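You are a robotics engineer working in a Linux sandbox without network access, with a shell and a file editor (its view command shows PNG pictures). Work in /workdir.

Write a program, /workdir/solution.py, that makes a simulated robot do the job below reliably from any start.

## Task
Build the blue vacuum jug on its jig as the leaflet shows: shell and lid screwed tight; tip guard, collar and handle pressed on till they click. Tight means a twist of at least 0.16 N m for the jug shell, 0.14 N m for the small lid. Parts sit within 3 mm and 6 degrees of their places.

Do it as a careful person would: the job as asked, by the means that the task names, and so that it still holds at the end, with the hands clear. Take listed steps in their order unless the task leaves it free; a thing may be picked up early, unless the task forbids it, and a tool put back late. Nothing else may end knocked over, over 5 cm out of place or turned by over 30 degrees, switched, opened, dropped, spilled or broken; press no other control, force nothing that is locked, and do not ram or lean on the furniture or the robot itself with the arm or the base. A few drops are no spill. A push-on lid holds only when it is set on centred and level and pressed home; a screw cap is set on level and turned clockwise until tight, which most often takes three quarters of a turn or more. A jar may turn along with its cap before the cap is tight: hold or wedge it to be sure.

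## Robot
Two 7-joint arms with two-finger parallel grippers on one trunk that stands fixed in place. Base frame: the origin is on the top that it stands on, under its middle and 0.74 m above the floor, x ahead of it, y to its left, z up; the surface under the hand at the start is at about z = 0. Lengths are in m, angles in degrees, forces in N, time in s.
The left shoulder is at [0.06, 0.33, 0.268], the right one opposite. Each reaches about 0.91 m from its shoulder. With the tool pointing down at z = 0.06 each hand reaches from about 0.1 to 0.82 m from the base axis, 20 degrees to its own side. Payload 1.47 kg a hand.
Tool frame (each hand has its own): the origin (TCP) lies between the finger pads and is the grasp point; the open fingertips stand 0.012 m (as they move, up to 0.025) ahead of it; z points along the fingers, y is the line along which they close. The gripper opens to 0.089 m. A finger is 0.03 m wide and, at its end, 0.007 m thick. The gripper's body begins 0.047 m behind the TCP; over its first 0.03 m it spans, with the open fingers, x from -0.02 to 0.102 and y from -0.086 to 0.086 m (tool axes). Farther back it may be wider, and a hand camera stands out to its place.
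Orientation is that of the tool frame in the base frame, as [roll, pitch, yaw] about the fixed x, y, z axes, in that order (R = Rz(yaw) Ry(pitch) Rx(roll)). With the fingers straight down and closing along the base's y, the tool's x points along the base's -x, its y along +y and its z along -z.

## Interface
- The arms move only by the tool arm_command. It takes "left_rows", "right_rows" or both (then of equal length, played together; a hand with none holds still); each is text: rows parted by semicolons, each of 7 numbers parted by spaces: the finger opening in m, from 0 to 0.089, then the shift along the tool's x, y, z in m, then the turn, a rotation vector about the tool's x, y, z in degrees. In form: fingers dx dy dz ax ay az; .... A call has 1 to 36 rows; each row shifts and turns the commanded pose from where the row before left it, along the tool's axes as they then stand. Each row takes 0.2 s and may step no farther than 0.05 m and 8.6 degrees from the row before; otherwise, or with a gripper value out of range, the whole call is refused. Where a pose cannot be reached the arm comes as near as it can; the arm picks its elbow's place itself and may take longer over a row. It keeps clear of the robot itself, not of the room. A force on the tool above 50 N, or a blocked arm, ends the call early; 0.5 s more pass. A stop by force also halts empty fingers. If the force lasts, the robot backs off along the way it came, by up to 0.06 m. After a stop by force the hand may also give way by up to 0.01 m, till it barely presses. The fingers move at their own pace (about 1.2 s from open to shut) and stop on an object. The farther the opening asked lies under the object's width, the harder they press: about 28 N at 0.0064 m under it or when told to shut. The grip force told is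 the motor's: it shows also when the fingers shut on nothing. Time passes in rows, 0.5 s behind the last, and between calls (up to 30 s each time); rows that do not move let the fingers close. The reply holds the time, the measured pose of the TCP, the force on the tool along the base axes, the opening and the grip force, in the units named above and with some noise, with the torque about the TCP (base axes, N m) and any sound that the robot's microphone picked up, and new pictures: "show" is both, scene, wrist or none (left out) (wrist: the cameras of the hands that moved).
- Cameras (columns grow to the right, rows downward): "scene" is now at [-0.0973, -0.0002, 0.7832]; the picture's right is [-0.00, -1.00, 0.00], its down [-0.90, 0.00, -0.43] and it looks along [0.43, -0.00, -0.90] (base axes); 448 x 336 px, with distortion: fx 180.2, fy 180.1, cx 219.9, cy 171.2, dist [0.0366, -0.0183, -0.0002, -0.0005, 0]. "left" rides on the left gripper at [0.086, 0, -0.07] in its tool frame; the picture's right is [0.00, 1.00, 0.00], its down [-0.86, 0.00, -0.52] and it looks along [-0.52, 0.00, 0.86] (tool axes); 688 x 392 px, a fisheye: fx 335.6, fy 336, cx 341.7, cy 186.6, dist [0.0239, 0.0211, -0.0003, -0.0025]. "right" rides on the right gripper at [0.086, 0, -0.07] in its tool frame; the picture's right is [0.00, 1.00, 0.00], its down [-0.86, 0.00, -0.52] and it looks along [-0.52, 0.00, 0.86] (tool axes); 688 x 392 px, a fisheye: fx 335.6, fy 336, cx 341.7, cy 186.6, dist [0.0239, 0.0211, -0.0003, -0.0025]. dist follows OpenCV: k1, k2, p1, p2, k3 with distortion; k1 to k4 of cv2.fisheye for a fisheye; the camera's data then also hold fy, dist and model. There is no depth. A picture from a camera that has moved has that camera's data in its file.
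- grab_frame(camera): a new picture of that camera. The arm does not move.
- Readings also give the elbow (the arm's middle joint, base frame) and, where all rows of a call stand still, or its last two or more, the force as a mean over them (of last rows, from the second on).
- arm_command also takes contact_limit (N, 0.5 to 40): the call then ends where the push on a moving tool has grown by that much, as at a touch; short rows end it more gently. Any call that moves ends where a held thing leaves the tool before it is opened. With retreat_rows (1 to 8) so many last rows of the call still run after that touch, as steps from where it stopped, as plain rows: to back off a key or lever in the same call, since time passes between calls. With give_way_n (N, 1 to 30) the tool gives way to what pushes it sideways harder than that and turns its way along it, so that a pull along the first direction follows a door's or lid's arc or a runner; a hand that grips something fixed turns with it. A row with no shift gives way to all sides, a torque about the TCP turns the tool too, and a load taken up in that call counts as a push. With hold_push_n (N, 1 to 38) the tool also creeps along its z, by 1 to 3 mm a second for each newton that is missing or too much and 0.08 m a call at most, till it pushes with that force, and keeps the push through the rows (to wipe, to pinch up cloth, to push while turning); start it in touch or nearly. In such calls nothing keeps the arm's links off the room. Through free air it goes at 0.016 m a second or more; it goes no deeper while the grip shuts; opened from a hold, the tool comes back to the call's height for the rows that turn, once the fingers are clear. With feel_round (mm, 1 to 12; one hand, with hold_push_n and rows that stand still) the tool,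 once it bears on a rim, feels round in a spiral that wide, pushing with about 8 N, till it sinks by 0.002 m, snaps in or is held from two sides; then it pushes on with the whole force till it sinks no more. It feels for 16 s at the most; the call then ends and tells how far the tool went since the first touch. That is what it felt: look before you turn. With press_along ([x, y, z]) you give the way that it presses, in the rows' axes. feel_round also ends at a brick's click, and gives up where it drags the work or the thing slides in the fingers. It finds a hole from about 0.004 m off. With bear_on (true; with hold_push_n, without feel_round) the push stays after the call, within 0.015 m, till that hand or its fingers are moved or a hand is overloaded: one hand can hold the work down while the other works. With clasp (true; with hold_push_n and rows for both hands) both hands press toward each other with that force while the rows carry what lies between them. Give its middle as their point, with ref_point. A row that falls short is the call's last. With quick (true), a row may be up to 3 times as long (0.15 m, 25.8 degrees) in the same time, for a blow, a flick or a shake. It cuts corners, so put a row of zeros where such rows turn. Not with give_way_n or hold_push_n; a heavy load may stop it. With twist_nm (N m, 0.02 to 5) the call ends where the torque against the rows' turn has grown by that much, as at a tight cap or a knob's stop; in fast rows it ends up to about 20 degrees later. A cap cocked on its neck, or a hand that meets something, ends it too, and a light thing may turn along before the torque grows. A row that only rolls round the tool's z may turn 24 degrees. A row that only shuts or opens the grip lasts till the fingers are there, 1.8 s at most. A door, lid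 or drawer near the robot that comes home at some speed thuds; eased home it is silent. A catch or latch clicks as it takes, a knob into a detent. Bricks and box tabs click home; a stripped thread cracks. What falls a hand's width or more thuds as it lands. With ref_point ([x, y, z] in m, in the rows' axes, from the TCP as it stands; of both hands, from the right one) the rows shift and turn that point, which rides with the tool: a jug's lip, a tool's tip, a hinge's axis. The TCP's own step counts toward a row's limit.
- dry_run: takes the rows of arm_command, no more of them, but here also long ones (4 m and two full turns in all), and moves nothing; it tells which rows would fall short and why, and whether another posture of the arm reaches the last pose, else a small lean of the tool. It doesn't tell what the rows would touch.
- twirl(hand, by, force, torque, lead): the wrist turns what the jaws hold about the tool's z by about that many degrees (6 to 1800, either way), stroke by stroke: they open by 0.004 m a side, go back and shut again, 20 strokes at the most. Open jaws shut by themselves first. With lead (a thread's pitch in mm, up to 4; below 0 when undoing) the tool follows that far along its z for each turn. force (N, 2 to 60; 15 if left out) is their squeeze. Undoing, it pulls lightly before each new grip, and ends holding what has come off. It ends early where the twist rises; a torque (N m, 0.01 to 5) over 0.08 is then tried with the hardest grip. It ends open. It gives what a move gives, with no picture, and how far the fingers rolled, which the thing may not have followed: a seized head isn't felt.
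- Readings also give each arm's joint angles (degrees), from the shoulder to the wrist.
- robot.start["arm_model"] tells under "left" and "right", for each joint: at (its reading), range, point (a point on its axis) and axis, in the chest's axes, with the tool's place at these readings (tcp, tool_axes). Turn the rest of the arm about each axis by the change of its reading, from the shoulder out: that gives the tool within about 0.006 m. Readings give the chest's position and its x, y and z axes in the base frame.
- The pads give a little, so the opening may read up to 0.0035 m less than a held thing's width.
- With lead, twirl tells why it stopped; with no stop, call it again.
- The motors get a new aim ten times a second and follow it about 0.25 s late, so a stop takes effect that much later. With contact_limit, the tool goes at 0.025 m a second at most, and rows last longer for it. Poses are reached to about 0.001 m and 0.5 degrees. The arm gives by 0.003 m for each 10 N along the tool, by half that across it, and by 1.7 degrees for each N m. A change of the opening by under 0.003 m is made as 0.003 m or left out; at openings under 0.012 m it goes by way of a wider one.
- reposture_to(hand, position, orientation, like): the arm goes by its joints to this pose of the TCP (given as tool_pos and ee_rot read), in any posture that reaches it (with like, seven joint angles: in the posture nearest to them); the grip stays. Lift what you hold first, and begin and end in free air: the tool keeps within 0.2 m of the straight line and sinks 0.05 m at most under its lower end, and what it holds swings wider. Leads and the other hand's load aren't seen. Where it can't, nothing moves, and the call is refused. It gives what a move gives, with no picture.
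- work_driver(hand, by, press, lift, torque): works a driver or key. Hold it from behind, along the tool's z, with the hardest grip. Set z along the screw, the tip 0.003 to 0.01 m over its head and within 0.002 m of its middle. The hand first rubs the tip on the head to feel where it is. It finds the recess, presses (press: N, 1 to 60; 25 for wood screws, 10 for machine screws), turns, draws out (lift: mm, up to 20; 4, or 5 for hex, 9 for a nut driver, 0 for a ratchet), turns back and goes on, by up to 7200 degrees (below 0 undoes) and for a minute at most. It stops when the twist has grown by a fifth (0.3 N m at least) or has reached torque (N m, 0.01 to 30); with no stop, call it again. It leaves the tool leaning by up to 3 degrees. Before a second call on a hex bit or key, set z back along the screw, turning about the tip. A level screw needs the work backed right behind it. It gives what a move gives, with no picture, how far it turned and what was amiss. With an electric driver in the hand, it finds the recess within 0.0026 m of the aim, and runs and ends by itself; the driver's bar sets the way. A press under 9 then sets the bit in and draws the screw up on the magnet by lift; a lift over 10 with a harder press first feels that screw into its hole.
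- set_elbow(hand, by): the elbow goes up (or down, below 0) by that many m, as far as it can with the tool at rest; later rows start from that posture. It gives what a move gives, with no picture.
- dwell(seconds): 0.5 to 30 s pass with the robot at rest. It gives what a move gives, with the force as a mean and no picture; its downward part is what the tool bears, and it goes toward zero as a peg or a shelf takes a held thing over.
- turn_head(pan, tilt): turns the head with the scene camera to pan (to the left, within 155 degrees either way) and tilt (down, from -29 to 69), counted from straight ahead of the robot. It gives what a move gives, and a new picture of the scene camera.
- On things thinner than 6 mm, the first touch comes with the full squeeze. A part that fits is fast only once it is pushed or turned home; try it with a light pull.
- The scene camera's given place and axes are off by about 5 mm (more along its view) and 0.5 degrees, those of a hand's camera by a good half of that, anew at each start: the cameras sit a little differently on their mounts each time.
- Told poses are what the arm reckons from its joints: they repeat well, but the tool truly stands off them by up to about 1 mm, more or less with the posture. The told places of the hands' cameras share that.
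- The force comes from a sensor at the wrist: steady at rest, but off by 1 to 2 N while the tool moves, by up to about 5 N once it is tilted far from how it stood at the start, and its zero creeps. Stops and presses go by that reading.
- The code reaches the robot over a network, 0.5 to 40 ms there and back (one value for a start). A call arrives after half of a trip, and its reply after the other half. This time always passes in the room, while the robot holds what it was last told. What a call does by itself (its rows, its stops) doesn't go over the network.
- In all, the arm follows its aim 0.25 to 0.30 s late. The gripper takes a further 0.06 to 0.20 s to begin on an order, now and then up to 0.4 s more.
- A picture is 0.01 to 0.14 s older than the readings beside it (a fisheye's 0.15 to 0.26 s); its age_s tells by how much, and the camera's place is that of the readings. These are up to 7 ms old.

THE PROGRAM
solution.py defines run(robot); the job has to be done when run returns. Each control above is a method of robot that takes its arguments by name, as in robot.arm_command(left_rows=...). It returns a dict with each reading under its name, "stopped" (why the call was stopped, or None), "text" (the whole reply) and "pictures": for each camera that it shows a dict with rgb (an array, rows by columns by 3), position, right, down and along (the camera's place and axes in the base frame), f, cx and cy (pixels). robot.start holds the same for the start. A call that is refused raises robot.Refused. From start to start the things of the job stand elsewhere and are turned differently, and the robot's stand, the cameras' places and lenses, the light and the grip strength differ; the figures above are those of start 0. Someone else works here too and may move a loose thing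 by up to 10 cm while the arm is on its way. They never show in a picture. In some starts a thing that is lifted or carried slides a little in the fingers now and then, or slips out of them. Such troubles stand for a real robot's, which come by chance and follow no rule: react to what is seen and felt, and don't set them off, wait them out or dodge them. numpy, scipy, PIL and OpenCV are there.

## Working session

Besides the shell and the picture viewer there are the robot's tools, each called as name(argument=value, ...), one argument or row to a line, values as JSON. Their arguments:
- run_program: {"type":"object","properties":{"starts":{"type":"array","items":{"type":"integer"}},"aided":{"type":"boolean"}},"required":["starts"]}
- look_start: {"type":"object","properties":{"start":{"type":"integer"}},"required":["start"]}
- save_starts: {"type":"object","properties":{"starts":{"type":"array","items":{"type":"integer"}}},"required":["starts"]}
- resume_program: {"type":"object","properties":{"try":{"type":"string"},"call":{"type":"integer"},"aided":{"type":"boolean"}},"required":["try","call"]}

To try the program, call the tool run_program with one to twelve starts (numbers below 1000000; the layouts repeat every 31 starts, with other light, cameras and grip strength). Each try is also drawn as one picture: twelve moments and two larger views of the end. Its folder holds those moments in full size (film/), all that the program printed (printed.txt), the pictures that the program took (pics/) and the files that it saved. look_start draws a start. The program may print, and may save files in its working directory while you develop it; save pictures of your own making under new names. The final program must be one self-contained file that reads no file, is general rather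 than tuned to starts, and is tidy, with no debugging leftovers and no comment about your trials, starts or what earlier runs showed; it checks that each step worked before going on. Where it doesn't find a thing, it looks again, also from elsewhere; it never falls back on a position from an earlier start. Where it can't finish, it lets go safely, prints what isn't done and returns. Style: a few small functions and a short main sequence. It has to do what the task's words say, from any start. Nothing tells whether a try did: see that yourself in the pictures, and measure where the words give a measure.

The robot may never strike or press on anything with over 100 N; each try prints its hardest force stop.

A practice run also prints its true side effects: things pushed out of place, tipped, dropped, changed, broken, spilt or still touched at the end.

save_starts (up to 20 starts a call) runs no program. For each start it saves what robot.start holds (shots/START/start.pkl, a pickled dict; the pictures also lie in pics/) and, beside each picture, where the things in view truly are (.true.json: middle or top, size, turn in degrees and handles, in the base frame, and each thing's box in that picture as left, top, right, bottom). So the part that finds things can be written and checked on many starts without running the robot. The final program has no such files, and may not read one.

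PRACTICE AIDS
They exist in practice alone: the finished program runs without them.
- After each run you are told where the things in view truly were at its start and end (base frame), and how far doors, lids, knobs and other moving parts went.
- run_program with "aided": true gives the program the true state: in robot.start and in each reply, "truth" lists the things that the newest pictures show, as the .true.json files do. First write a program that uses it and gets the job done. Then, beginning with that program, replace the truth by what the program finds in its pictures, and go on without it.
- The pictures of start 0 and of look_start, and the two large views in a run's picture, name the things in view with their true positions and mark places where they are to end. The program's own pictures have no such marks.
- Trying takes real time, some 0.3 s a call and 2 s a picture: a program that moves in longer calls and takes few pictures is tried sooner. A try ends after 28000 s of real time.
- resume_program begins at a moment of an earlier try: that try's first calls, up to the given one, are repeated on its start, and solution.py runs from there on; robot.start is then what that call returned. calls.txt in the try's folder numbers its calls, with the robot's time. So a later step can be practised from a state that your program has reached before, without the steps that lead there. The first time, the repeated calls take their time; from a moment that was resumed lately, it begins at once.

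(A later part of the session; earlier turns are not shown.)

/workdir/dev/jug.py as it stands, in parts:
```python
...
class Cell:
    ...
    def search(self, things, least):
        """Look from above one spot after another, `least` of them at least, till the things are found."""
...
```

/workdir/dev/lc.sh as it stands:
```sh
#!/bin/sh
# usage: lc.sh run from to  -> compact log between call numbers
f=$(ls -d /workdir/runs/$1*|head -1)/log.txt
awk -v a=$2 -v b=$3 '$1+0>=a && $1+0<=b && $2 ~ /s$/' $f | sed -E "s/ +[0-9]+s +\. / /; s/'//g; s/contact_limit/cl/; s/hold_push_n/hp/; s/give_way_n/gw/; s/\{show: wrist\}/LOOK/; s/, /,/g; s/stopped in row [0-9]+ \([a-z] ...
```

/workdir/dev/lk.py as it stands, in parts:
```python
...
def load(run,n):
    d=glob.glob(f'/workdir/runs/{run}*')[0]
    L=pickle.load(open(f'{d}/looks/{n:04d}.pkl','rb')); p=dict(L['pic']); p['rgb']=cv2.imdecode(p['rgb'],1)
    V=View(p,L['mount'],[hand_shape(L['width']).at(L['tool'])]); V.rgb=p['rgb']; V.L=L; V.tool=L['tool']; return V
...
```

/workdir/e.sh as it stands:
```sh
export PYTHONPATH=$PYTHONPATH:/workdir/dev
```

```bash
cd /workdir; . ./e.sh; cat > dev/t51.py <<'E'
import sys,glob,re
for f in sorted(sum([glob.glob(f'/workdir/runs/{r}_*/log.txt') for r in sys.argv[1:]],[])):
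    step=None; seqs={}; cur=[]; prev=None
    for l in open(f):
        m=re.search(r'=== STEP (.*)',l)
        if m: step=m.group(1)
        m=re.search(r"\. arm (\w) (\d+) (\{.*?\})?.* M \[(.*?)\]",l)
        if not m or step not in('shell','lid'): continue
        mz=float(m.group(4).split(',')[2]); o=m.group(3) or ''
        if 'twist_nm' in o: cur=[]; slack=prev
        elif o=="{'hold_push_n': 5}": cur.append(round((mz-slack)*100)); seqs[step]=cur
        prev=mz
    print(f.split('/')[3][4:].replace('start',''),*[k[0]+' '+' '.join(map(str,v)) for k,v in seqs.items()],sep=' | ')
E
python dev/t51.py 082 084 077
```

```text
320 | s 11 15 18 20 22 25 27 29 29 29 32
321 | s 11 12 17 19 20 22 24 27 29 28 29 28 61 | l 11 11 17 17 20 21 23 23 23 41
322 | s 8 13 16 20 21 25 26 28 29 29 29 46 | l 11 15 17 19 20 22 25 24 24 24 46
323 | s 12 14 19 21 24 25 28 29 31 31 31 40 | l 11 13 16 18 19 22 24 25 25 24 33
324 | s 12 12 15 19 22 24 26 29 32 | l 11 19 20 23 24 26 29 28 29 32
325 | s 13 16 19 21 23 26 27 30 30 30 39 | l 9 12 15 19 19 22 25 24 25 25 40
326 | s 12 16 18 21 23 24 28 30 30 29 32 | l 9 11 18 19 21 23 26 26 26 25 101
327 | s 8 13 18 19 24 25 27 30 28 30 34 | l 12 15 16 19 21 22 24 25 24 25 52
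328 | s 14 16 19 20 23 24 27 29 29 28 57 | l 11 12 17 19 20 23 22 23 24 32
329
330 | s 10 12 19 22 23 25 28 29 29 30 71 | l 11 14 16 18 21 23 25 26 26 25 40
331 | s 8 14 17 21 22 26 28 29 29 28 31 33 | l 14 12 16 18 21 22 22 25 24 26 39
332 | s 12 18 21 22 25 27 29 30 31 29 57 | l 10 11 18 19 21 22 23 24 24 29 54
333 | s 13 14 16 19 21 24 25 27 29 29 29 64 | l 10 13 16 17 20 21 22 25 25 24 36
334 | s 11 14 16 21 25 26 28 29 31 29 79 | l 11 15 17 19 22 23 25 25 26 38
335 | s 10 16 18 20 23 25 20 29 29 29 40 | l 11 15 18 20 22 24 24 25 33
336 | s 7 13 18 21 23 25 27 30 30 30 30 30 56 | l 7 11 16 18 17 21 23 23 24 26 56
337
338 | s 12 17 20 23 25 27 29 29 30 39 | l 7 13 16 18 19 22 24 24 24 28 65
339 | s 10 10 19 21 24 26 28 29 29 29 40 | l 14 15 17 21 22 24 26 27 27 27 82
340 | s 7 13 17 22 21 25 26 29 29 29 44 | l 10 14 14 18 19 22 22 23 24 28 50
341
342 | s 9 11 14 17 17 21 25 25 27 30 29 29 46
343 | s 13 15 16 19 20 24 25 28 29 30 29 37 | l 13 15 16 18 20 21 24 24 24 25 37
344 | s 12 15 19 23 24 27 29 31 30 31 37 | l 8 9 15 18 19 20 24 25 25 25 32
345 | s 12 16 14 19 22 24 25 28 30 32 | l 12 16 18 18 20 22 24 24 23 27 28 28 64
346 | s 11 14 19 20 23 26 28 30 30 30 46 | l 13 15 17 19 22 22 24 25 25 25 39
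347 | s 7 12 16 20 21 24 27 28 29 29 31 61 | l 14 14 17 19 20 22 23 25 24 29 63
348 | s 9 18 19 23 24 27 27 30 30 29 57 | l 9 9 17 20 21 23 24 24 25 64
349 | s 10 13 16 17 21 23 24 27 28 28 29 38 | l 8 14 17 19 20 21 24 24 25 28 56
350 | s 11 11 18 22 23 26 27 26 28 29 29 35 | l 10 14 17 18 20 23 23 25 25 25 46
351 | s 10 13 17 21 24 26 28 30 30 30 52 | l 10 14 16 18 20 21 23 25 25 31 56
352 | s 11 14 19 21 23 26 28 30 31 31 33 | l 10 11 14 16 19 19 21 23 23 23 50
353 | s 12 15 17 19 21 24 26 28 30 31 31 30 76 | l 10 14 14 16 18 21 21 23 23 23 49
354 | s 6 11 16 20 20 23 24 25 29 29 28 26 37 | l 7 15 18 19 20 22 24 24 24 37
355 | s 9 14 19 22 23 26 28 29 29 29 49 | l 10 13 15 16 17 20 21 23 24 23 23 46
```

```bash
cd /workdir; . ./e.sh; grep -v '^ *[0-9]* *[0-9]*s    \. ' runs/084_start347/log.txt | cut -c1-220 | sed -n '/STEP gasket/,/STEP shell/p'
```

```text
262  789s === STEP gasket
262  793s take gasket left lean 20 rest 0 0 cost 0.7 [ -2. -37. -30. 169. -24.  67.   0.]
265  800s close_look gasket [0.45, 0.88] [178.3 408.2   0. ] t0.0 y0.0 | err [ 0.3  0.2 -0.5] truth t0 y-147.0
267  802s PRINT gasket: the fingers met something beside it
282  830s scan gasket at [0.18 0.41 0.02] h0.16 [0.61, 0.59, 0.59, 0.55] [177.7 408.3  -0.4] t0.9 y-55.0 | err [-0.3  0.3 -0.9] truth t0 y-147.0
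298  859s scan gasket at [ 0.18  0.41 -0.  ] h0.015 [0.61, 0.6, 0.6, 0.6] [177.8 408.   -0.2] t1.6 y-0.2 | err [-0.4  0.1 -0.7] truth t0 y-147.0
301  865s recover gasket [177.6 408.1   0. ] t0.0 y159.1
301  867s take gasket left lean 20 rest 0 0 cost 0.7 [-28. -34.   0. 170.  -7.  63. -15.]
304  873s close_look gasket [0.7, 0.87] [178.4 408.3   0. ] t0.0 y159.1 | err [ 0.4  0.3 -0.5] truth t0 y-147.0
306  876s PRINT gasket: the fingers met something beside it
322  904s scan gasket at [0.18 0.41 0.02] h0.16 [0.61, 0.6, 0.58, 0.55] [178.7 408.6   1. ] t7.4 y-176.9 | err [0.  0.3 0.5] truth t0 y-147.0
338  935s scan gasket at [ 0.18  0.41 -0.  ] h0.015 [0.61, 0.61, 0.6, 0.6] [177.9 408.2  -0.2] t1.9 y-176.6 | err [-0.3  0.2 -0.7] truth t0 y-147.0
341  940s recover gasket [177.7 408.2   0. ] t0.0 y157.1
341  944s take gasket left lean 20 rest 0 0 cost 0.7 [ -0. -38. -30. 169. -17.  66.  15.]
345  951s close_look TROUBLE the left hand did not get there (stopped in row 1 (left hand): the force on the tool passed its limit at 50 N (the readings are from after the stop); the commanded pose is now the measured on
345  951s PRINT gasket: the left hand did not get there (stopped in row 1 (left hand): the force on the tool passed its limit at 50 N (the readings are from after the stop); the commanded pose is now the measured one)
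362  980s scan gasket at [0.18 0.41 0.02] h0.16 [0.6, 0.59, 0.56, 0.52] [177.7 408.2  -0. ] t1.2 y-0.5 | err [-0.4  0.3 -0.5] truth t0 y-147.0
378 1006s scan gasket at [ 0.18  0.41 -0.  ] h0.015 [0.61, 0.6, 0.6, 0.6] [177.9 408.2   0.2] t1.1 y1.3 | err [-0.3  0.2 -0.3] truth t0 y-147.0
381 1010s recover gasket [177.7 408.2   0. ] t0.0 y168.0
381 1012s take gasket left lean 20 rest 0 0 cost 0.7 [  7. -40. -30. 171. -30.  68.  -9.]
384 1017s close_look gasket [0.63, 0.86] [178.5 407.9   0. ] t0.0 y168.0 | err [ 0.5 -0.1 -0.5] truth t0 y-147.0
388 1022s close_look gasket [0.5, 0.7] [178.5 407.6   0. ] t0.0 y168.0 | err [ 0.5 -0.4 -0.5] truth t0 y-147.0
397 1039s refit gasket [0.5, 0.5, 0.55] moved [-0.  0.  0.] [ 0.  0. -0.] | err [ 0.3 -1.1 -2. ] truth t4 y166.0
397 1039s line_up [0.67] [229.4  59.2 153.5] t0.0 y119.8 shift [-0.2 -1.   0. ]
399 1045s lower -0.9
403 1053s inspect gasket True [0.96] [ 0.2 -0.2 -0.2] t0.8 y-0.0 | err [-0.5  0.5 -0.2] truth t0 y158.0
405 1056s === STEP shell
```

```bash
cd /workdir; . ./e.sh; sh dev/lc.sh 084_start347 262 269 260; sh dev/lc.sh 084_start347 302 308 260;  sh dev/lc.sh 084_start347 341 349 260; sh dev/lc.sh 084_start347 382 390 260; cat dev/st.py dev/lk.py
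```

```text
262 rep l 1 456.6 [0.3301,0.3598,0.3598] [179.9,-0.2,-0.2] q-6.3 F [0.7,0.2,-0.4] M [-0.02,0.08,0.02] w 0.0473 0.0 
262 789s === STEP gasket
262 793s take gasket left lean 20 rest 0 0 cost 0.7 [ -2. -37. -30. 169. -24. 67. 0.]
263 arm l 2 461.1 [0.3298,0.36,0.3597] [180.0,-0.1,-0.2] q-6.3 F [0.1,0.2,-0.2] M [-0.03,0.01,0.02] w 0.0212 0.1 
264 rep l 1 462.7 [0.1951,0.4294,0.0906] [-180.0,19.7,9.8] q0.7 F [0.7,-0.2,2.2] M [0.04,-0.13,-0.01] w 0.0212 0.2 
265 arm l 1 LOOK 463.5 [0.1952,0.4292,0.0906] [-180.0,19.6,9.7] q0.7 F [-0.6,-0.6,3.1] M [0.07,-0.33,-0.05] w 0.0212 0.1 
265 800s close_look gasket [0.45,0.88] [178.3 408.2 0. ] t0.0 y0.0 | err [ 0.3 0.2 -0.5] truth t0 y-147.0
266 arm l 1 464.4 [0.1964,0.43,0.0877] [-179.9,18.6,9.8] q0.8 F [-0.2,-0.7,6.5] M [0.18,-0.68,-0.08] w 0.0212 0.1 
267 arm l 6 {cl: 8} 465.5 [0.1972,0.4298,0.0853] [-179.5,17.0,9.7] q0.9 F [-0.4,-0.7,2.5] M [0.07,-0.26,-0.06] w 0.0212 0.0 ["TOUCH
267 802s PRINT gasket: the fingers met something beside it
268 rep l 1 467.1 [0.3302,0.3597,0.3597] [-179.8,0.1,-0.1] q-6.2 F [0.2,0.3,-0.2] M [-0.06,0.03,0.02] w 0.0212 0.1 
269 rep l 1 468.9 [0.2879,0.3993,0.3017] [175.2,1.3,-40.8] q-58.5 F [0.1,0.2,-0.1] M [-0.04,0.03,0.02] w 0.0212 0.0 
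302 arm l 2 531.0 [0.3301,0.3597,0.3595] [-179.9,0.1,0.0] q-6.0 F [0.3,0.3,-0.2] M [-0.05,0.04,0.02] w 0.0209 0.1 
303 rep l 1 532.6 [0.1961,0.4291,0.0907] [-179.9,19.7,9.1] q-14.7 F [1.0,0.1,2.8] M [0.04,-0.22,0.0] w 0.0209 0.1 
304 arm l 1 LOOK 533.4 [0.1959,0.429,0.0906] [-179.9,19.8,9.1] q-14.6 F [0.9,0.5,2.4] M [0.01,-0.14,0.04] w 0.0209 0.1 
304 873s close_look gasket [0.7,0.87] [178.4 408.3 0. ] t0.0 y159.1 | err [ 0.4 0.3 -0.5] truth t0 y-147.0
305 arm l 1 534.3 [0.1964,0.4296,0.088] [-179.7,18.7,9.2] q-14.7 F [-0.6,-0.2,7.4] M [0.15,-0.78,0.04] w 0.0209 0.0 
306 arm l 6 {cl: 8} 535.4 [0.1971,0.4302,0.0855] [-179.4,17.1,9.0] q-15.0 F [0.5,0.3,2.8] M [0.02,-0.32,0.01] w 0.0209 0.0 ["TOUCH
306 876s PRINT gasket: the fingers met something beside it
307 rep l 1 536.6 [0.2924,0.4185,0.2151] [-178.1,8.7,5.7] q-10.5 F [0.5,0.2,0.2] M [-0.04,0.07,0.03] w 0.0209 0.0 
308 rep l 1 537.8 [0.33,0.3602,0.3606] [-180.0,-0.3,0.0] q-6.2 F [0.3,0.6,0.0] M [-0.1,0.04,0.02] w 0.0209 0.1 
341 rep l 1 597.4 [0.3302,0.3604,0.3596] [-179.9,0.3,-0.1] q-6.1 F [0.1,0.4,0.1] M [-0.07,0.02,0.02] w 0.0887 0.0 
341 940s recover gasket [177.7 408.2 0. ] t0.0 y157.1
341 944s take gasket left lean 20 rest 0 0 cost 0.7 [ -0. -38. -30. 169. -17. 66. 15.]
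342 arm l 2 601.9 [0.3303,0.3604,0.3594] [-179.9,0.2,0.0] q-6.0 F [0.3,0.3,0.0] M [-0.05,0.05,0.03] w 0.0215 0.0 
343 rep l 1 603.5 [0.213,0.4068,0.0984] [-179.6,16.3,27.4] q16.2 F [5.2,2.5,17.5] M [0.9,-1.46,-0.06] w 0.0212 0.1 
344 arm l 1 LOOK 604.2 [0.2127,0.407,0.0981] [-179.3,15.3,27.4] q16.6 F [-0.3,-0.5,2.8] M [0.12,-0.23,-0.01] w 0.0215 0.1 [the force on the tool passed its limit at 50 N (the readings are from after the stop)
345 dwe l 1 {seconds: 0.5} 605.3 [0.2124,0.407,0.0988] [-179.3,15.7,27.3] q16.4 F [0.5,0.0,2.3] M [0.09,-0.14,-0.01] w 0.0215 0.0 
345 951s close_look TROUBLE the left hand did not get there (the force on the tool passed its limit at 50 N (the readings are from after the stop)
345 951s PRINT gasket: the left hand did not get there (the force on the tool passed its limit at 50 N (the readings are from after the stop)
346 arm l 3 606.5 [0.2154,0.4079,0.1086] [-179.4,16.1,27.4] q16.3 F [0.1,0.2,0.3] M [-0.03,0.01,0.02] w 0.0215 0.1 
347 arm l 3 607.6 [0.2265,0.4132,0.1531] [-179.4,16.1,27.3] q16.1 F [0.0,0.6,0.0] M [-0.1,0.01,0.04] w 0.0215 0.1 
348 rep l 1 609.2 [0.3306,0.3594,0.3605] [179.9,-0.1,-0.1] q-6.2 F [0.0,0.3,0.2] M [-0.05,0.01,0.01] w 0.0215 0.0 
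349 rep l 1 611.0 [0.2879,0.3996,0.3024] [175.1,1.0,-40.9] q-58.9 F [0.2,0.1,0.2] M [-0.02,0.03,0.02] w 0.0212 0.1 
382 arm l 2 672.5 [0.3302,0.36,0.3601] [-179.9,-0.1,0.1] q-6.1 F [0.2,0.4,-0.2] M [-0.07,0.03,0.02] w 0.0209 0.0 
383 rep l 1 674.0 [0.2018,0.4206,0.0898] [-179.9,19.9,-11.8] q-8.8 F [0.6,0.0,0.7] M [-0.02,0.06,0.03] w 0.0209 0.1 
384 arm l 1 LOOK 674.8 [0.2015,0.421,0.09] [-179.8,19.9,-11.7] q-8.9 F [0.5,0.1,0.8] M [-0.02,0.04,0.04] w 0.0209 0.0 
384 1017s close_look gasket [0.63,0.86] [178.5 407.9 0. ] t0.0 y168.0 | err [ 0.5 -0.1 -0.5] truth t0 y-147.0
385 arm l 1 675.7 [0.201,0.421,0.0853] [-179.9,19.9,-11.7] q-8.7 F [0.3,0.0,0.9] M [-0.02,0.0,0.02] w 0.0209 0.1 
386 arm l 6 {cl: 8} 678.4 [0.1837,0.4248,0.036] [-179.9,19.9,-11.7] q-8.2 F [0.4,0.0,0.6] M [-0.02,0.03,0.03] w 0.0209 0.1 
387 arm l 1 679.1 [0.1825,0.4246,0.0329] [-179.8,19.9,-11.7] q-8.1 F [0.2,0.2,0.8] M [-0.04,0.0,0.04] w 0.0209 0.0 
388 arm l 1 LOOK 679.9 [0.1824,0.4245,0.033] [-179.8,19.9,-11.7] q-8.1 F [0.2,0.2,0.8] M [-0.04,-0.01,0.04] w 0.0209 0.0 
388 1022s close_look gasket [0.5,0.7] [178.5 407.6 0. ] t0.0 y168.0 | err [ 0.5 -0.4 -0.5] truth t0 y-147.0
389 arm l 1 680.8 [0.1824,0.4246,0.033] [-179.8,19.9,-11.7] q-8.1 F [0.2,0.2,0.8] M [-0.04,0.0,0.04] w 0.0209 0.1 
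390 arm l 2 682.3 [0.182,0.4245,0.0339] [-179.8,19.9,-11.7] q-8.1 F [-0.1,0.2,0.8] M [-0.04,0.03,0.04] w 0.0087 21.0 
"""rebuild a Cell from a harness state"""
from lk import *
class FR:
    class Refused(Exception): pass
    def __init__(s,S): s.start={**pickle.load(open('/workdir/shots/0/start.pkl','rb')),'arm_model':S['model'],'chest position':S['chest']}
def setq(a,q,w=None):
    a.cell.readings[a.side+'_joint angles']=list(q); p,R=(x[0] for x in a.chain.forward(np.array([q],float))[:2])
    a.cell.readings[a.side+'_tool_pos']=p; a.cell.readings[a.side+'_ee_rot']=Rotation.from_matrix(R).as_euler('xyz',degrees=True); a.aimed=a.pose
    if w: a.cell.readings[a.side+'_grip_width']=w
def cellof(run,n):
    S=pickle.load(open(glob.glob(f'/workdir/runs/{run}*')[0]+f'/state_{n}.pkl','rb'))
    c=Cell(FR(S)); c.where={ALL[k]:v for k,v in S['where'].items()}; c.built=[ALL[k] for k in S['built']]; c.missing=set()
    for a,m in zip(c.arms,S['mounts']):
        a.mount=m; setq(a,a.chain.solve([Pose([0.33,0.36*a.outward,0.36],tool_down(0))],POSTURES[:1],50)[0][0])
    return c
def P(p,r): return Pose(p,turn('xyz',r))
def cellat(run,n):
    """cell from the `where` of a look; arm model from start 0"""
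    L=pickle.load(open(glob.glob(f'/workdir/runs/{run}*')[0]+f'/looks/{n:04d}.pkl','rb'))
    s0=pickle.load(open('/workdir/shots/0/start.pkl','rb'))
    c=Cell(FR(dict(model=s0['arm_model'],chest=s0['chest position']))); c.where={ALL[k]:v for k,v in L['where'].items()}; c.built=[ALL[k] for k in L.get('built',[])]; c.missing=set()
    for a in c.arms: setq(a,a.chain.solve([Pose([0.33,0.36*a.outward,0.36],tool_down(0))],POSTURES[:1],50)[0][0])
    return c
"""view the looks saved by the harness"""
import sys,pickle,glob,os
sys.path.insert(0,'/workdir/dev')
import jug
from jug import *
import base
np.set_printoptions(precision=4,suppress=True,linewidth=170)
ALL={t.name:t for t in [*SEARCH_ORDER,HANDLE]}
def load(run,n):
    d=glob.glob(f'/workdir/runs/{run}*')[0]
    L=pickle.load(open(f'{d}/looks/{n:04d}.pkl','rb')); p=dict(L['pic']); p['rgb']=cv2.imdecode(p['rgb'],1)
    V=View(p,L['mount'],[hand_shape(L['width']).at(L['tool'])]); V.rgb=p['rgb']; V.L=L; V.tool=L['tool']; return V
def overlay(V,shape,pose,n=450,pad=1.15,gain=1.3,dots=True):
    pts,nr=V.trace(*V.outline(shape,pose)[:2]); allp=V.project(pose.apply(shape.edges(pose.inverse().apply(V.pose.p))[0]))
    lo,hi=allp.min(0),allp.max(0); m=(lo+hi)/2; s=n/((hi-lo).max()*pad+6)
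    im=cv2.warpAffine(V.rgb,np.array([[s,0,n/2-s*m[0]],[0,s,n/2-s*m[1]]]),(n,n),flags=cv2.INTER_CUBIC); im=(255*(im/255.)**(1/gain)).astype(np.uint8)
    if len(pts) and dots:
        o=V.match(pts,nr,1.5)
        for p,k in zip((pts-m)*s+n/2,o): cv2.circle(im,(int(round(p[0])),int(round(p[1]))),1,(0,255,0) if abs(k)<1 else (255,0,255),-1)
    return im
def show(ims,n=3,f='m1'): base.save(f'/workdir/{f}.png',base.grid(ims,n))
def tpose(V,name,th):
    t=V.L['truth'][name]; return Pose(np.array(t['centre'])-th.shape.height/2*UP)
def masked(run,n):
    V=load(run,n); W={ALL[k]:v for k,v in V.L['where'].items()}; built=[ALL[k] for k in V.L.get('built',[])]
    c=Cell.__new__(Cell); c.where=W; c.built=built
    c.arms=[type('X',(),dict(shoulder=np.array([0.06,s,0.268]))) for s in (.33,-.33)]
    V.blinds+=c.blinds(); V.claim(hand_shape(V.L['width']),V.tool)
    return c.mask(V),c
def looks(run,a,b): return [n for n in sorted(int(f[:4]) for f in os.listdir(glob.glob(f'/workdir/runs/{run}*')[0]+'/looks')) if a<n<=b]
def full(V,shape=None,pose=None,s=0.6):
    im=(V.rgb*(0.45+0.55*V.free[...,None])).astype(np.uint8).copy()
    if shape is not None:
        pts,nr=V.trace(*V.outline(shape,pose)[:2])
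        if len(pts):
            for p,k in zip(pts,V.match(pts,nr,1.5)): cv2.circle(im,(int(round(p[0])),int(round(p[1]))),0,(0,255,0) if abs(k)<1 else (255,0,255),-1)
    return cv2.resize(im,None,fx=s,fy=s,interpolation=cv2.INTER_AREA)
```

```bash
cd /workdir; . ./e.sh; grep -v '^ *[0-9]* *[0-9]*s    \. ' runs/084_start347/log.txt | cut -c1-220 | grep -i 'shell' | head -20; cat > dev/t52.py <<'E'
import sys,glob,pickle
sys.path.insert(0,'/workdir/dev')
import jug, numpy as np
run,name,short=sys.argv[1:4]
last=None
for f in sorted(glob.glob(f'/workdir/runs/{run}/looks/*.pkl')):
    d=pickle.load(open(f,'rb')); t=d['truth'].get(name)
    if not t: continue
    w=d['where'].get(short)
    s=(t['centre'],t.get('tilt'),None if w is None else tuple(w.p.round(3)))
    if s!=last: print(f[-8:-4],d['by'],s)
    last=s
E
python dev/t52.py 084_start347 'jug shell' shell
```

```text
 63  137s find shell n=4 [534.7 425.   48.1] t93.6 y13.9
121  516s PRINT moving the shell to a free place
121  516s take shell left lean 90 rest 0 0 cost 3.0 [-39.   1.   0. 144.  44.  60. -58.]
125  524s close_look shell [0.4, 0.71] [534.3 426.1  47.1] t93.6 y13.9 | err [ 0.2  0.8 -0.1] truth t94 y111.0
129  529s close_look shell [0.26, 0.34] [533.8 425.7  47.1] t93.6 y13.9 | err [-0.3  0.4 -0.1] truth t94 y111.0
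138  546s refit shell [0.41, 0.75, 0.83] moved [-0.3 -0.4  0.2] [-0.   0.2  0. ] | err [0.8 0.3 0.5] truth t0 y1.0
144  555s restage shell True [300.  520.2   0. ] t0.0 y150.0
405 1056s === STEP shell
405 1057s take shell left lean 0 rest 0 0 cost 0.0 [-38. -32.   0. 149.   0.  62.  -8.]
408 1063s close_look shell [0.05, 0.16] [300.  520.2   0. ] t0.0 y150.0 | err [12.  37.2  0.2] truth t0 y1.0
408 1063s PRINT shell: it is not where it was
421 1087s scan shell at [0.3  0.52 0.02] h0.16 [0.47, 0.0, 0.0, 0.0] [287.1 482.7  -0.2] t0.1 y126.3 | err [-0.9 -0.4 -0. ] truth t0 y1.0
434 1113s scan shell at [ 0.29  0.48 -0.  ] h0.015 [0.57, 0.56, 0.56, 0.55] [287.2 482.9   0. ] t0.1 y130.1 | err [-0.7 -0.1  0.2] truth t0 y1.0
436 1119s recover shell [287.3 482.9   0. ] t0.0 y-28.1
436 1121s take shell left lean 0 rest 0 0 cost 0.0 [-34. -39.   0. 154.   0.  65.  -2.]
439 1125s close_look shell [0.64, 0.79] [287.8 483.3   0. ] t0.0 y-28.1 | err [-0.2  0.3  0.2] truth t0 y1.0
443 1130s close_look shell [0.51, 0.55] [288.  483.1   0. ] t0.0 y-28.1 | err [-0.   0.1  0.2] truth t0 y1.0
453 1147s refit shell [0.78, 0.82, 0.82] moved [ 0. -0.  0.] [-0. -0. -0.] | err [ 0.7 -0.2  0.5] truth t0 y-61.0
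456 1161s refit shell [0.59, 0.76, 0.75] moved [-0.3  0.2 -0.1] [-0.1  0.  -0. ] | err [-0.5 -0.3 -0.1] truth t1 y-61.0
501 1348s inspect shell True [0.66] [1.8 1.1 1.2] t0.3 y0.0 | err [ 0.8 -0.7  1.4] truth t0 y113.0
0007 overview ([0.468, 0.409, 0.043], 94, None)
0068 overview ([0.468, 0.409, 0.043], 94, (np.float64(0.535), np.float64(0.425), np.float64(0.047)))
0129 close_look ([0.468, 0.409, 0.043], 94, (np.float64(0.534), np.float64(0.426), np.float64(0.047)))
0132 take ([0.468, 0.409, 0.042], 94, None)
0138 put_down ([0.299, 0.52, 0.128], 0, None)
0151 close_look ([0.299, 0.52, 0.068], 0, (np.float64(0.3), np.float64(0.52), np.float64(0.0)))
0265 close_look ([0.297, 0.485, 0.068], 0, (np.float64(0.3), np.float64(0.52), np.float64(0.0)))
0273 look_around ([0.298, 0.486, 0.068], 0, (np.float64(0.3), np.float64(0.52), np.float64(0.0)))
0313 look_around ([0.297, 0.486, 0.068], 0, (np.float64(0.3), np.float64(0.52), np.float64(0.0)))
0344 close_look ([0.287, 0.483, 0.068], 0, (np.float64(0.3), np.float64(0.52), np.float64(0.0)))
0353 look_around ([0.288, 0.483, 0.068], 0, (np.float64(0.3), np.float64(0.52), np.float64(0.0)))
0413 look_around ([0.288, 0.483, 0.068], 0, None)
0439 close_look ([0.288, 0.483, 0.068], 0, (np.float64(0.287), np.float64(0.483), np.float64(0.0)))
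0443 close_look ([0.288, 0.483, 0.068], 0, (np.float64(0.288), np.float64(0.483), np.float64(0.0)))
0446 take ([0.287, 0.483, 0.068], 0, None)
0453 line_up ([0.229, 0.06, 0.248], 0, None)
0456 line_up ([0.23, 0.061, 0.11], 1, None)
0501 inspect ([0.23, 0.06, 0.092], 0, (np.float64(0.23), np.float64(0.061), np.float64(0.024)))
```

```bash
cd /workdir; cat src/3_vision.py
```

```text
# ---------------------------------------------------------------- seeing

TINT_AXES = np.array([[1 / 3, -1, -0.5], [1 / 3, 0, 1], [1 / 3, 1, -0.5]])


def sample(image, pixels):
    if not pixels.size:
        return np.zeros(pixels.shape[:-1] + image.shape[2:])
    grid = pixels.astype(np.float32).reshape(-1, pixels.shape[-2], 2)
    return cv2.remap(image, grid, None, cv2.INTER_LINEAR).reshape(pixels.shape[:-1] + image.shape[2:])


def square(reach, step):
    """Level shifts that fill a square."""
    steps = np.arange(-math.ceil(reach / step), math.ceil(reach / step) + 1) * step
    return np.array(list(itertools.product(steps, steps, [0])))


def bench_grid(spans, level, cell):
    x, y = (np.arange(low, high, cell) for low, high in spans)
    return np.stack(np.broadcast_arrays(x[:, None], y, level), -1)


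def edge_field(tone, floor):
    """Per pixel: the edge's direction as a doubled-angle vector of length 0 to 1, and its contrast."""
    smooth = cv2.GaussianBlur(tone, (0, 0), 0.7)
    gx, gy = cv2.Sobel(smooth, -1, 1, 0) / 8, cv2.Sobel(smooth, -1, 0, 1) / 8
    power = (gx * gx + gy * gy).sum(2)
    scale = power + max(floor ** 2, 6 * np.median(power[power > 0]))
    return np.dstack([(gx * gx - gy * gy).sum(2) / scale, 2 * (gx * gy).sum(2) / scale, np.sqrt(power)])


def adjust(misfit, count):
    """Robust least squares for `count` unknowns, each in units of its expected spread around zero."""
    x = np.zeros(count)
    for scale in (20, 5, 2, 1, 0.5, 0.5, 0.5):
        errors = misfit(x)
        J = np.array([misfit(x + 0.01 * step) - errors for step in np.eye(count)]) / 0.01
        weighted = J / (1 + (errors / scale) ** 2)
        x -= np.linalg.solve(weighted @ J.T + np.eye(count), weighted @ errors + x)
    return x


class View:
    """A hand camera's picture, with the camera's pose and the solids that are in its way."""

    def __init__(self, picture, mount, blinds):
        axes = np.array([picture[name] for name in ("right", "down", "along")]).T
        self.told = Pose(picture["position"], Rotation.from_matrix(axes).as_matrix())
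        self.pose, self.blinds = self.told @ mount, blinds
        self.focal, self.middle = np.array([picture["f"], picture["fy"]]), np.array([picture["cx"], picture["cy"]])
        self.lens = [*picture["dist"][::-1], 1]
        self.tone = np.log(picture["rgb"].astype(np.float32) + 15)
        self.field = edge_field(self.tone, 0.025)
        self.free = np.pad(np.ones(np.array(self.tone.shape[:2]) - 8, np.float32), 4)

    def project(self, points, camera=None):
        local = (points - (camera or self.pose).p) @ (camera or self.pose).R
        off = norm(local[..., :2]) + 1e-9
        angle = np.arctan2(off, local[..., 2])
        bent = angle * np.polyval(self.lens, np.minimum(angle, 1.3) ** 2)
        return local[..., :2] * (bent / off)[..., None] * self.focal + self.middle

    def covers(self, pixels):
        return sample(self.free, pixels) > 0.5

    def claim(self, shape, pose):
        """Leave the pixels of a known thing out of all later searches."""
        for hull in shape.hulls:
            corners = cv2.convexHull(np.clip(self.project(pose.apply(hull)), -1e4, 1e4).round().astype(np.int32))
            cv2.fillConvexPoly(self.free, corners, 0)
            cv2.polylines(self.free, [corners], True, 0, 2)

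    def discount(self, shape, pose):
        """Leave just the edges of a known thing out, for something may lie on it."""
        points, directions, _ = self.outline(shape, pose)
        ends = self.project(points[:, None] + [[-1.7 * MM], [1.7 * MM]] * directions[:, None])
        cv2.polylines(self.free, list(ends.round().astype(np.int32)), False, 0, 4)

    def trace(self, points, directions):
        """The pixels of edge points, and the edges' normals in the picture."""
        pixels = self.project(points)
        along = self.project(points + MM * directions) - pixels
        return pixels, along[..., ::-1] * [1, -1] / norm(along)[..., None]

    def outline(self, shape, pose):
        """Points and directions of the shape's edges that this picture should show, and what share of all they are."""
        points, directions = shape.edges(pose.inverse().apply(self.pose.p))
        points, directions = pose.apply(points), directions @ pose.R.T
        facing = ~hidden(points, self.pose.p, [shape.at(pose)])
        shown = facing & self.covers(self.project(points)) & ~hidden(points, self.pose.p, self.blinds)
        return points[shown], directions[shown], shown.sum() / max(facing.sum(), 1)

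    def evidence(self, pixels, normals):
        """How clearly an edge with the given normal runs through each pixel (-1 to 1), and its contrast."""
        field_here = sample(self.field, pixels)
        nx, ny = normals[..., 0], normals[..., 1]
        return field_here[..., 0] * (nx * nx - ny * ny) + field_here[..., 1] * 2 * nx * ny, field_here[..., 2]

    def match(self, pixels, normals, reach):
        """For each pixel, how far along its normal the nearest edge lies (nan beyond `reach`)."""
        offsets = np.arange(-reach - 0.5, reach + 0.6, 0.5)
        clear, contrast = self.evidence(pixels[:, None] + offsets[:, None] * normals[:, None], normals[:, None])
        before, here, after = contrast[:, :-2], contrast[:, 1:-1], contrast[:, 2:]
        peak = (here > before) & (here >= after) & (clear[:, 1:-1] > 0.3)
        exact = offsets[1:-1] + 0.25 * (before - after) / np.minimum(before - 2 * here + after, -1e-9)
        nearest = np.where(peak, abs(exact), np.inf).argmin(1)
        return np.where(peak.any(1), exact[np.arange(len(pixels)), nearest], np.nan)

    def misfit(self, shape, pose, reach):
        """A function that tells how far the edges seen lie from the shape's, for another pose of it or the camera."""
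        points, directions, _ = self.outline(shape, pose)
        pixels, normals = self.trace(points, directions)
        seen = pixels + self.match(pixels, normals, reach)[:, None] * normals
        points, normals, seen = (a[np.isfinite(seen[:, 0])] for a in (pose.inverse().apply(points), normals, seen))
        return lambda other, camera=None: ((self.project(other.apply(points), camera) - seen) * normals).sum(1)

    def agreement(self, shape, pose, sight=0.25):
        """The share of the shape's edges that the picture shows in place; nan if under `sight` of them are in view."""
        points, directions, shown = self.outline(shape, pose)
        return (abs(self.match(*self.trace(points, directions), 1.5)) < 1).mean() if shown > sight else math.nan

    def support(self, shape, pose, shifts):
        """For each shift of the pose, how clearly the picture has edges where the shape's would be."""
        points, directions, _ = self.outline(shape, pose)
        return self.evidence(*self.trace(points + shifts[:, None], directions))[0].sum(1) / max(len(points), 1)

    def fit(self, shape, pose, play, frame=None):
        """Fit the pose to the nearest edges; `play` is how far it may shift along and turn about the frame's axes."""
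        frame = frame or Pose(pose.p)
        local = frame.inverse() @ pose

        def moved(x):
            return frame @ nudged(Pose([0, 0, 0]), play * x) @ local

        for reach in (3, 2, 1.5):
            misfit = self.misfit(shape, pose, reach)
            pose = moved(adjust(lambda x: misfit(moved(x)), 6))
        return pose

    @cached_property
    def gaps(self):
        """For each of twelve directions, how far each pixel is from an edge that runs that way; nan if not free."""
        plain = [np.uint8(self.field[..., :2] @ way[:2] * self.free < 0.6) for way in circle(1, 0, 12)]
        return np.where(self.free, [cv2.distanceTransform(mask, cv2.DIST_L2, 3) for mask in plain], np.nan)

    def likeness(self, shape, middles, turns, slack):
        """For many poses at once, how much of the shape's edges lies within about `slack` of the picture's."""
        picks, counts = shape.aspects
        eyes = np.einsum("nij,ni->nj", turns, self.pose.p - middles)
        sides = (eyes @ shape.SIDES.T).argmax(1)
        points, directions = (picks[sides] @ turns.transpose(0, 2, 1)[:, None]).transpose(1, 0, 2, 3)
        pixels, normals = self.trace(points + middles[:, None], directions)
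        ways = np.round(np.arctan2(normals[..., 1], normals[..., 0]) * 12 / math.pi).astype(int) % 12
        x, y = np.clip(pixels + 0.5, 0, np.array(self.free.shape[::-1]) - 1).astype(int).transpose(2, 0, 1)
        far = self.gaps[ways, y, x] * (norm(eyes) / self.focal[0] / slack)[:, None]
        return np.nan_to_num(1 / (1 + far * far) - 0.3).mean(1) * np.sqrt(counts[sides] / counts.max())

    def locate(self, thing, pose, reach, spins=None):
        """The pose of a thing at rest within `reach` of the given one and turned from it by about one of the spins."""
        level = pose.tilt < 8 or (pose.tilt > 172 and len(thing.headings) == 1)
        spins = spins or (thing.headings if level else NEARLY)
        pixel = norm(thing.middle(pose) - self.pose.p) / self.focal[0]
        pose = slide(thing.shape, [pose], square(reach, pixel), [self])
        pose = slide(thing.shape, [pose.spun(s, thing.middle(pose)) for s in spins], square(5 * pixel, pixel), [self])
        return self.fit(thing.shape, pose, np.array([3 * MM, 3 * MM, 0.3 * MM, 0, 0, 3 * (len(spins) > 1)]))

    def plan(self, level, cell):
        """The picture laid onto the level plane at that height: cell centres, log colours and what is in sight."""
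        coarse = bench_grid(BENCH, level, 0.012)
        shown = self.covers(self.project(coarse))
        shown[shown] = ~hidden(coarse[shown], self.pose.p, self.blinds)
        covered = np.vstack([coarse[shown], self.pose.p])[:, :2]
        places = bench_grid(np.array([covered.min(0) - 0.012, covered.max(0) + 0.012]).T, level, cell)
        pixels = self.project(places)
        clear = self.covers(pixels) & (sample(np.float32(shown), (places[..., 1::-1] - BENCH[::-1, 0]) / 0.012) > 0)
        blur = 0.4 * cell * self.focal[0] / (self.pose.p[2] - level)
        return places, sample(cv2.GaussianBlur(self.tone, (0, 0), blur), pixels), clear

    @cached_property
    def bench_tone(self):
        _, tones, clear = self.plan(0, 0.01)
        return np.median(tones[clear], 0)

    def guesses(self, thing, rest, tint):
        """(score, pose) for the places where the thing, resting that way, matches the picture in outline and tint."""
        eye = rest.inverse().apply(3 * UP)
        points, directions = thing.shape.edges(eye)
        shown = ~hidden(points, eye, [thing.shape.distance]) & (abs(directions @ rest.R[2]) < 0.7)
        points, directions = rest.apply(points[shown]), directions[shown] @ rest.R.T
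        level = np.percentile(points[:, 2], 70 - rest.tilt / 3)
        near = abs(points[:, 2] - level) < 0.012 + rest.tilt / 5000
        middle = (points[near].min(0) + points[near].max(0)) / 2 * [1, 1, 0] * (rest.tilt > 0)
        points, directions = points[near] - middle, directions[near]
        size = np.median(norm(points[:, :2]))
        headings = ANY_WAY[::2] if rest.tilt else [0] if len(thing.shape.section) else thing.headings
        cell = max(0.0015, size / (12 if len(headings) > 1 else 20))
        places, tones, clear = self.plan(level, cell)
        edges = cv2.split(edge_field(tones, 0.04) * clear[..., None])
        half = int(norm(points[:, :2]).max() / cell) + 2
        spins, maps = [turn("z", degrees) for degrees in headings], []
        for spin in spins:
            dx, dy = spin[:2] @ directions.T
            kernels = np.zeros((2 * half + 1, 2 * half + 1, 2), np.float32)
            np.add.at(kernels, tuple(np.round(spin[:2] @ points.T / cell).astype(int) + half),
                      np.column_stack([dx * dx - dy * dy, -2 * dx * dy]) / len(points))
            maps.append(sum(cv2.filter2D(edges[k], -1, kernels[..., k]) for k in (0, 1)))
        tints = (cv2.GaussianBlur(tones, (0, 0), 0.5 * size / cell) - self.bench_tone) @ TINT_AXES
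        unlike = np.maximum(0, abs(tints - tint) - np.array([0.3, 0.06, 0.03]) * thing.sheen) @ [0.5, 2, 4]
        scores, found = np.max(maps, 0) - unlike, []
        for _ in range(3):
            best = np.unravel_index(scores.argmax(), scores.shape)
            spin = spins[np.argmax([m[best] for m in maps])]
            found.append((scores[best], Pose(places[best] * [1, 1, 0] - spin @ middle, spin) @ rest))
            scores[norm(places - places[best]) < 0.025] = -1
        return found


class Sighting:
    """Stands in for a shape, with just the edges that one picture showed of it, and just where it showed them.
    Long edges are thinned out, so that no direction outweighs the others."""

    def __init__(self, view, shape, pose):
        points, directions, _ = view.outline(shape, pose)
        pixels, normals = view.trace(points, directions)
        across = np.cross(points - view.pose.p, directions) / 100
        share = view.match(pixels, normals, 3) / ((view.project(points + across) - pixels) * normals).sum(1)
        points = pose.inverse().apply(points + share[:, None] * across)
        ways = np.round(np.arctan2(*normals.T) * 4 / math.pi) % 4
        groups = [np.flatnonzero(np.isfinite(share) & (ways == way)) for way in range(4)]
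        most = max(16, np.sort([len(group) for group in groups])[2])
        picks = np.concatenate([group[::math.ceil(len(group) / most) or 1] for group in groups])
        self.seen = np.array([points, directions @ pose.R])[:, picks]

    def edges(self, eye):
        return self.seen

    def at(self, pose):
        return lambda points: np.ones(len(points))

    def turned(self, view, pose):
        """The pose, turned about its own axis if the edges that do not run round that axis clearly call for it."""
        outward = abs(self.seen.prod(0)[:, :2].sum(1)) > 0.3 * norm(self.seen[0, :, :2])
        points, directions = self.seen[:, outward]
        poses = [pose @ Pose(R=turn("z", angle / 2)) for angle in range(-24, 25)]
        scores = [view.evidence(*view.trace(each.apply(points), directions @ each.R.T))[0].sum() for each in poses]
        return poses[np.argmax(scores)] if max(scores) - scores[24] > 0.15 * max(len(points), 10) else pose


def slide(shape, poses, shifts, views):
    """The one of the poses, moved by the one of the shifts, that lays the shape's edges best on the pictures'."""
    scores = np.array([sum(view.support(shape, pose, shifts) for view in views) for pose in poses])
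    index, shift = np.unravel_index(scores.argmax(), scores.shape)
    return poses[index].shifted(shifts[shift]) if scores.max() > 0 else poses[0]


def confirm(thing, pose, views):
    """How well the views, two at least, agree on a thing near that pose, and its pose in the best of them."""
    poses = [view.locate(thing, pose, 0.010) for view in views]
    shares = np.array([view.agreement(thing.shape, seen) for view, seen in zip(views, poses)])
    weights = np.isfinite(shares) / norm([view.pose.p - pose.p for view in views]) ** 3
    if np.count_nonzero(weights) < 2:
        return 0, pose
    return np.nansum(shares * weights) / weights.sum(), poses[np.nanargmax(shares * weights)]


def find(thing, views, hints=()):
    """The pose of a thing on the bench if the views agree on it, else None. `hints` are poses worth a try."""
    guesses = [(score, pose, view) for view in views for rest, tint in ((Pose([0, 0, 0]), thing.tint), *thing.tumbled)
               for score, pose in view.guesses(thing, rest, tint) if score > 0.35]
    guesses = sorted(guesses, key=lambda guess: -guess[0])[:8] + [(0.6, h, view) for h in hints for view in views]
    best, found = 0, None
    for score, pose, view in guesses:
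        if score / 2 + 1 < best or (found and norm(pose.p - found.p) < 0.008):
            continue
        pose = view.locate(thing, pose, 0.004 + thing.shape.radius / 6)
        if view.agreement(thing.shape, pose) > 0.8 * thing.least(pose):
            share, pose = confirm(thing, pose, views)
            if share > thing.least(pose) and score / 2 + share > best:
                best, found = score / 2 + share, pose
    return found


def scatter(thing, low, high, count, rng):
    """Middles and orientations for a thing whose lowest point is somewhere in a box, most of them much like a rest."""
    def shaken(turns):
        return Rotation.from_rotvec(rng.normal(0, 0.2, (len(turns), 3))).as_matrix() @ turns

    pool = Rotation.random(1200, rng).as_matrix()
    for start in range(0, 1200, 100):
        other = shaken(pool[start:])
        lower = thing.shape.depth(other) < thing.shape.depth(pool[start:])
        pool[start:][lower] = other[lower]
    pool[::8] = np.eye(3)
    picks, places = rng.integers(1200, size=count), rng.uniform(low, high, (count, 3))
    places[::2, 2] = low[2]
    spins = Rotation.from_rotvec(np.outer(rng.uniform(0, 2 * math.pi, count), UP)).as_matrix()
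    return places + np.outer(thing.shape.depth(pool)[picks], UP), spins @ pool[picks]


def hunt(thing, views, low, high):
    """The likeliest poses of a thing that may lie any way up in a box: random ones, bettered in ever smaller steps."""
    def score(middles, turns, slack):
        return sum(view.likeness(shape, middles, turns, max(slack * size, 0.6 * MM)) for view in views)

    shape, rng = thing.shape, np.random.default_rng(0)
    size = np.median(norm(np.vstack(shape.hulls) - shape.middle))
    batches = [scatter(thing, low, high, 5000, rng) for _ in range(4 + int(np.prod((high - low)[:2]) / size ** 2 / 40))]
    scores = np.concatenate([score(*batch, 0.2) for batch in batches])
    middles, turns = (np.concatenate(part) for part in zip(*batches))
    for count, spread in zip(np.geomspace(400, 6, 24).astype(int), np.geomspace(0.2, 0.03, 24)):
        order = np.argsort(-scores)[:5000]
        kinds = np.round(np.hstack([middles / size, turns[:, :, 2]])[order] * 2)
        best = order[np.sort(np.unique(kinds, axis=0, return_index=True)[1])[:count]]
        steps = rng.normal(0, spread, (len(best), 2000 // count, 6)) * (np.arange(2000 // count) > 0)[:, None]
        middles = (middles[best, None] + 0.7 * size * steps[..., :3]).reshape(-1, 3)
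        turns = Rotation.from_rotvec(steps[..., 3:].reshape(-1, 3)).as_matrix() @ turns[best].repeat(2000 // count, 0)
        middles[:, 2] = np.maximum(middles[:, 2], shape.depth(turns))
        scores = score(middles, turns, spread)
        keep = scores.reshape(len(best), -1).argmax(1) + np.arange(len(best)) * (2000 // count)
        middles, turns, scores = middles[keep], turns[keep], scores[keep]
    return [Pose(middle - R @ shape.middle, R) for middle, R in zip(middles, turns)]


def fit_all(shape, pose, views):
    """Fit all six freedoms of the pose to the nearest edges in all views."""
    def moved(x):
        return nudged(pose @ Pose(shape.middle), x * [2 * MM, 2 * MM, 2 * MM, 3, 3, 3]) @ Pose(-shape.middle)

    for reach in (3, 2, 1.5):
        misfits = [view.misfit(shape, pose, reach) for view in views]
        pose = moved(adjust(lambda x: np.concatenate([misfit(moved(x)) for misfit in misfits]), 6))
    return pose


def agreed(thing, pose, views):
    """How far the views, on the whole, show the thing's edges in place."""
    shares = np.array([view.agreement(thing.shape, pose, 0.15) for view in views])
    return shares[np.isfinite(shares)].mean() if np.isfinite(shares).any() else 0


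def rating(thing, pose, views, solids):
    """The likeness of the thing at that pose; nothing if it would stand in a solid or its edges are not there."""
    points = pose.apply(np.vstack(thing.shape.hulls))
    if np.percentile(np.min([solid(points) for solid in solids], 0), 5) < -2.5 * MM:
        return 0
    likeness = np.mean([view.likeness(thing.shape, thing.middle(pose)[None], pose.R[None], 0.8 * MM) for view in views])
    return likeness * (agreed(thing, pose, views) > 0.4)


def calibrate(views, jig):
    """The camera's offset on its mount and the jig's pose, from one hand's views of the jig."""
    def state(x):
        return (nudged(Pose([0, 0, 0]), x[:6] * [3 * MM, 3 * MM, 5 * MM, 0.3, 0.3, 0.3]),
                nudged(jig, x[6:] * [5 * MM, 5 * MM, 0.5 * MM, 0.1, 0.1, 1]))

    def errors(x):
        mount, pose = state(x)
        return np.concatenate([misfit(pose, view.told @ mount) for misfit, view in zip(misfits, views)])

    loose = np.array([3 * MM, 3 * MM, 6 * MM, 0.5, 0.5, 1])
    poses = [view.fit(JIG.shape, view.locate(JIG, jig, 0.014, range(-3, 4)), loose) for view in views]
    misfits = [view.misfit(JIG.shape, pose, 1.5) for view, pose in zip(views, poses)]
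    for reach in (3, 2, 1.5):
        mount, pose = state(adjust(errors, 12))
        for view in views:
            view.pose = view.told @ mount
        misfits = [view.misfit(JIG.shape, pose, reach) for view in views]
    if not np.nanmedian([view.agreement(JIG.shape, pose) for view in views]) > 0.4:
        raise Trouble("the pictures of the jig do not agree with each other")
    return mount, Pose(pose.p * [1, 1, 0], turn("z", pose.yaw))
```

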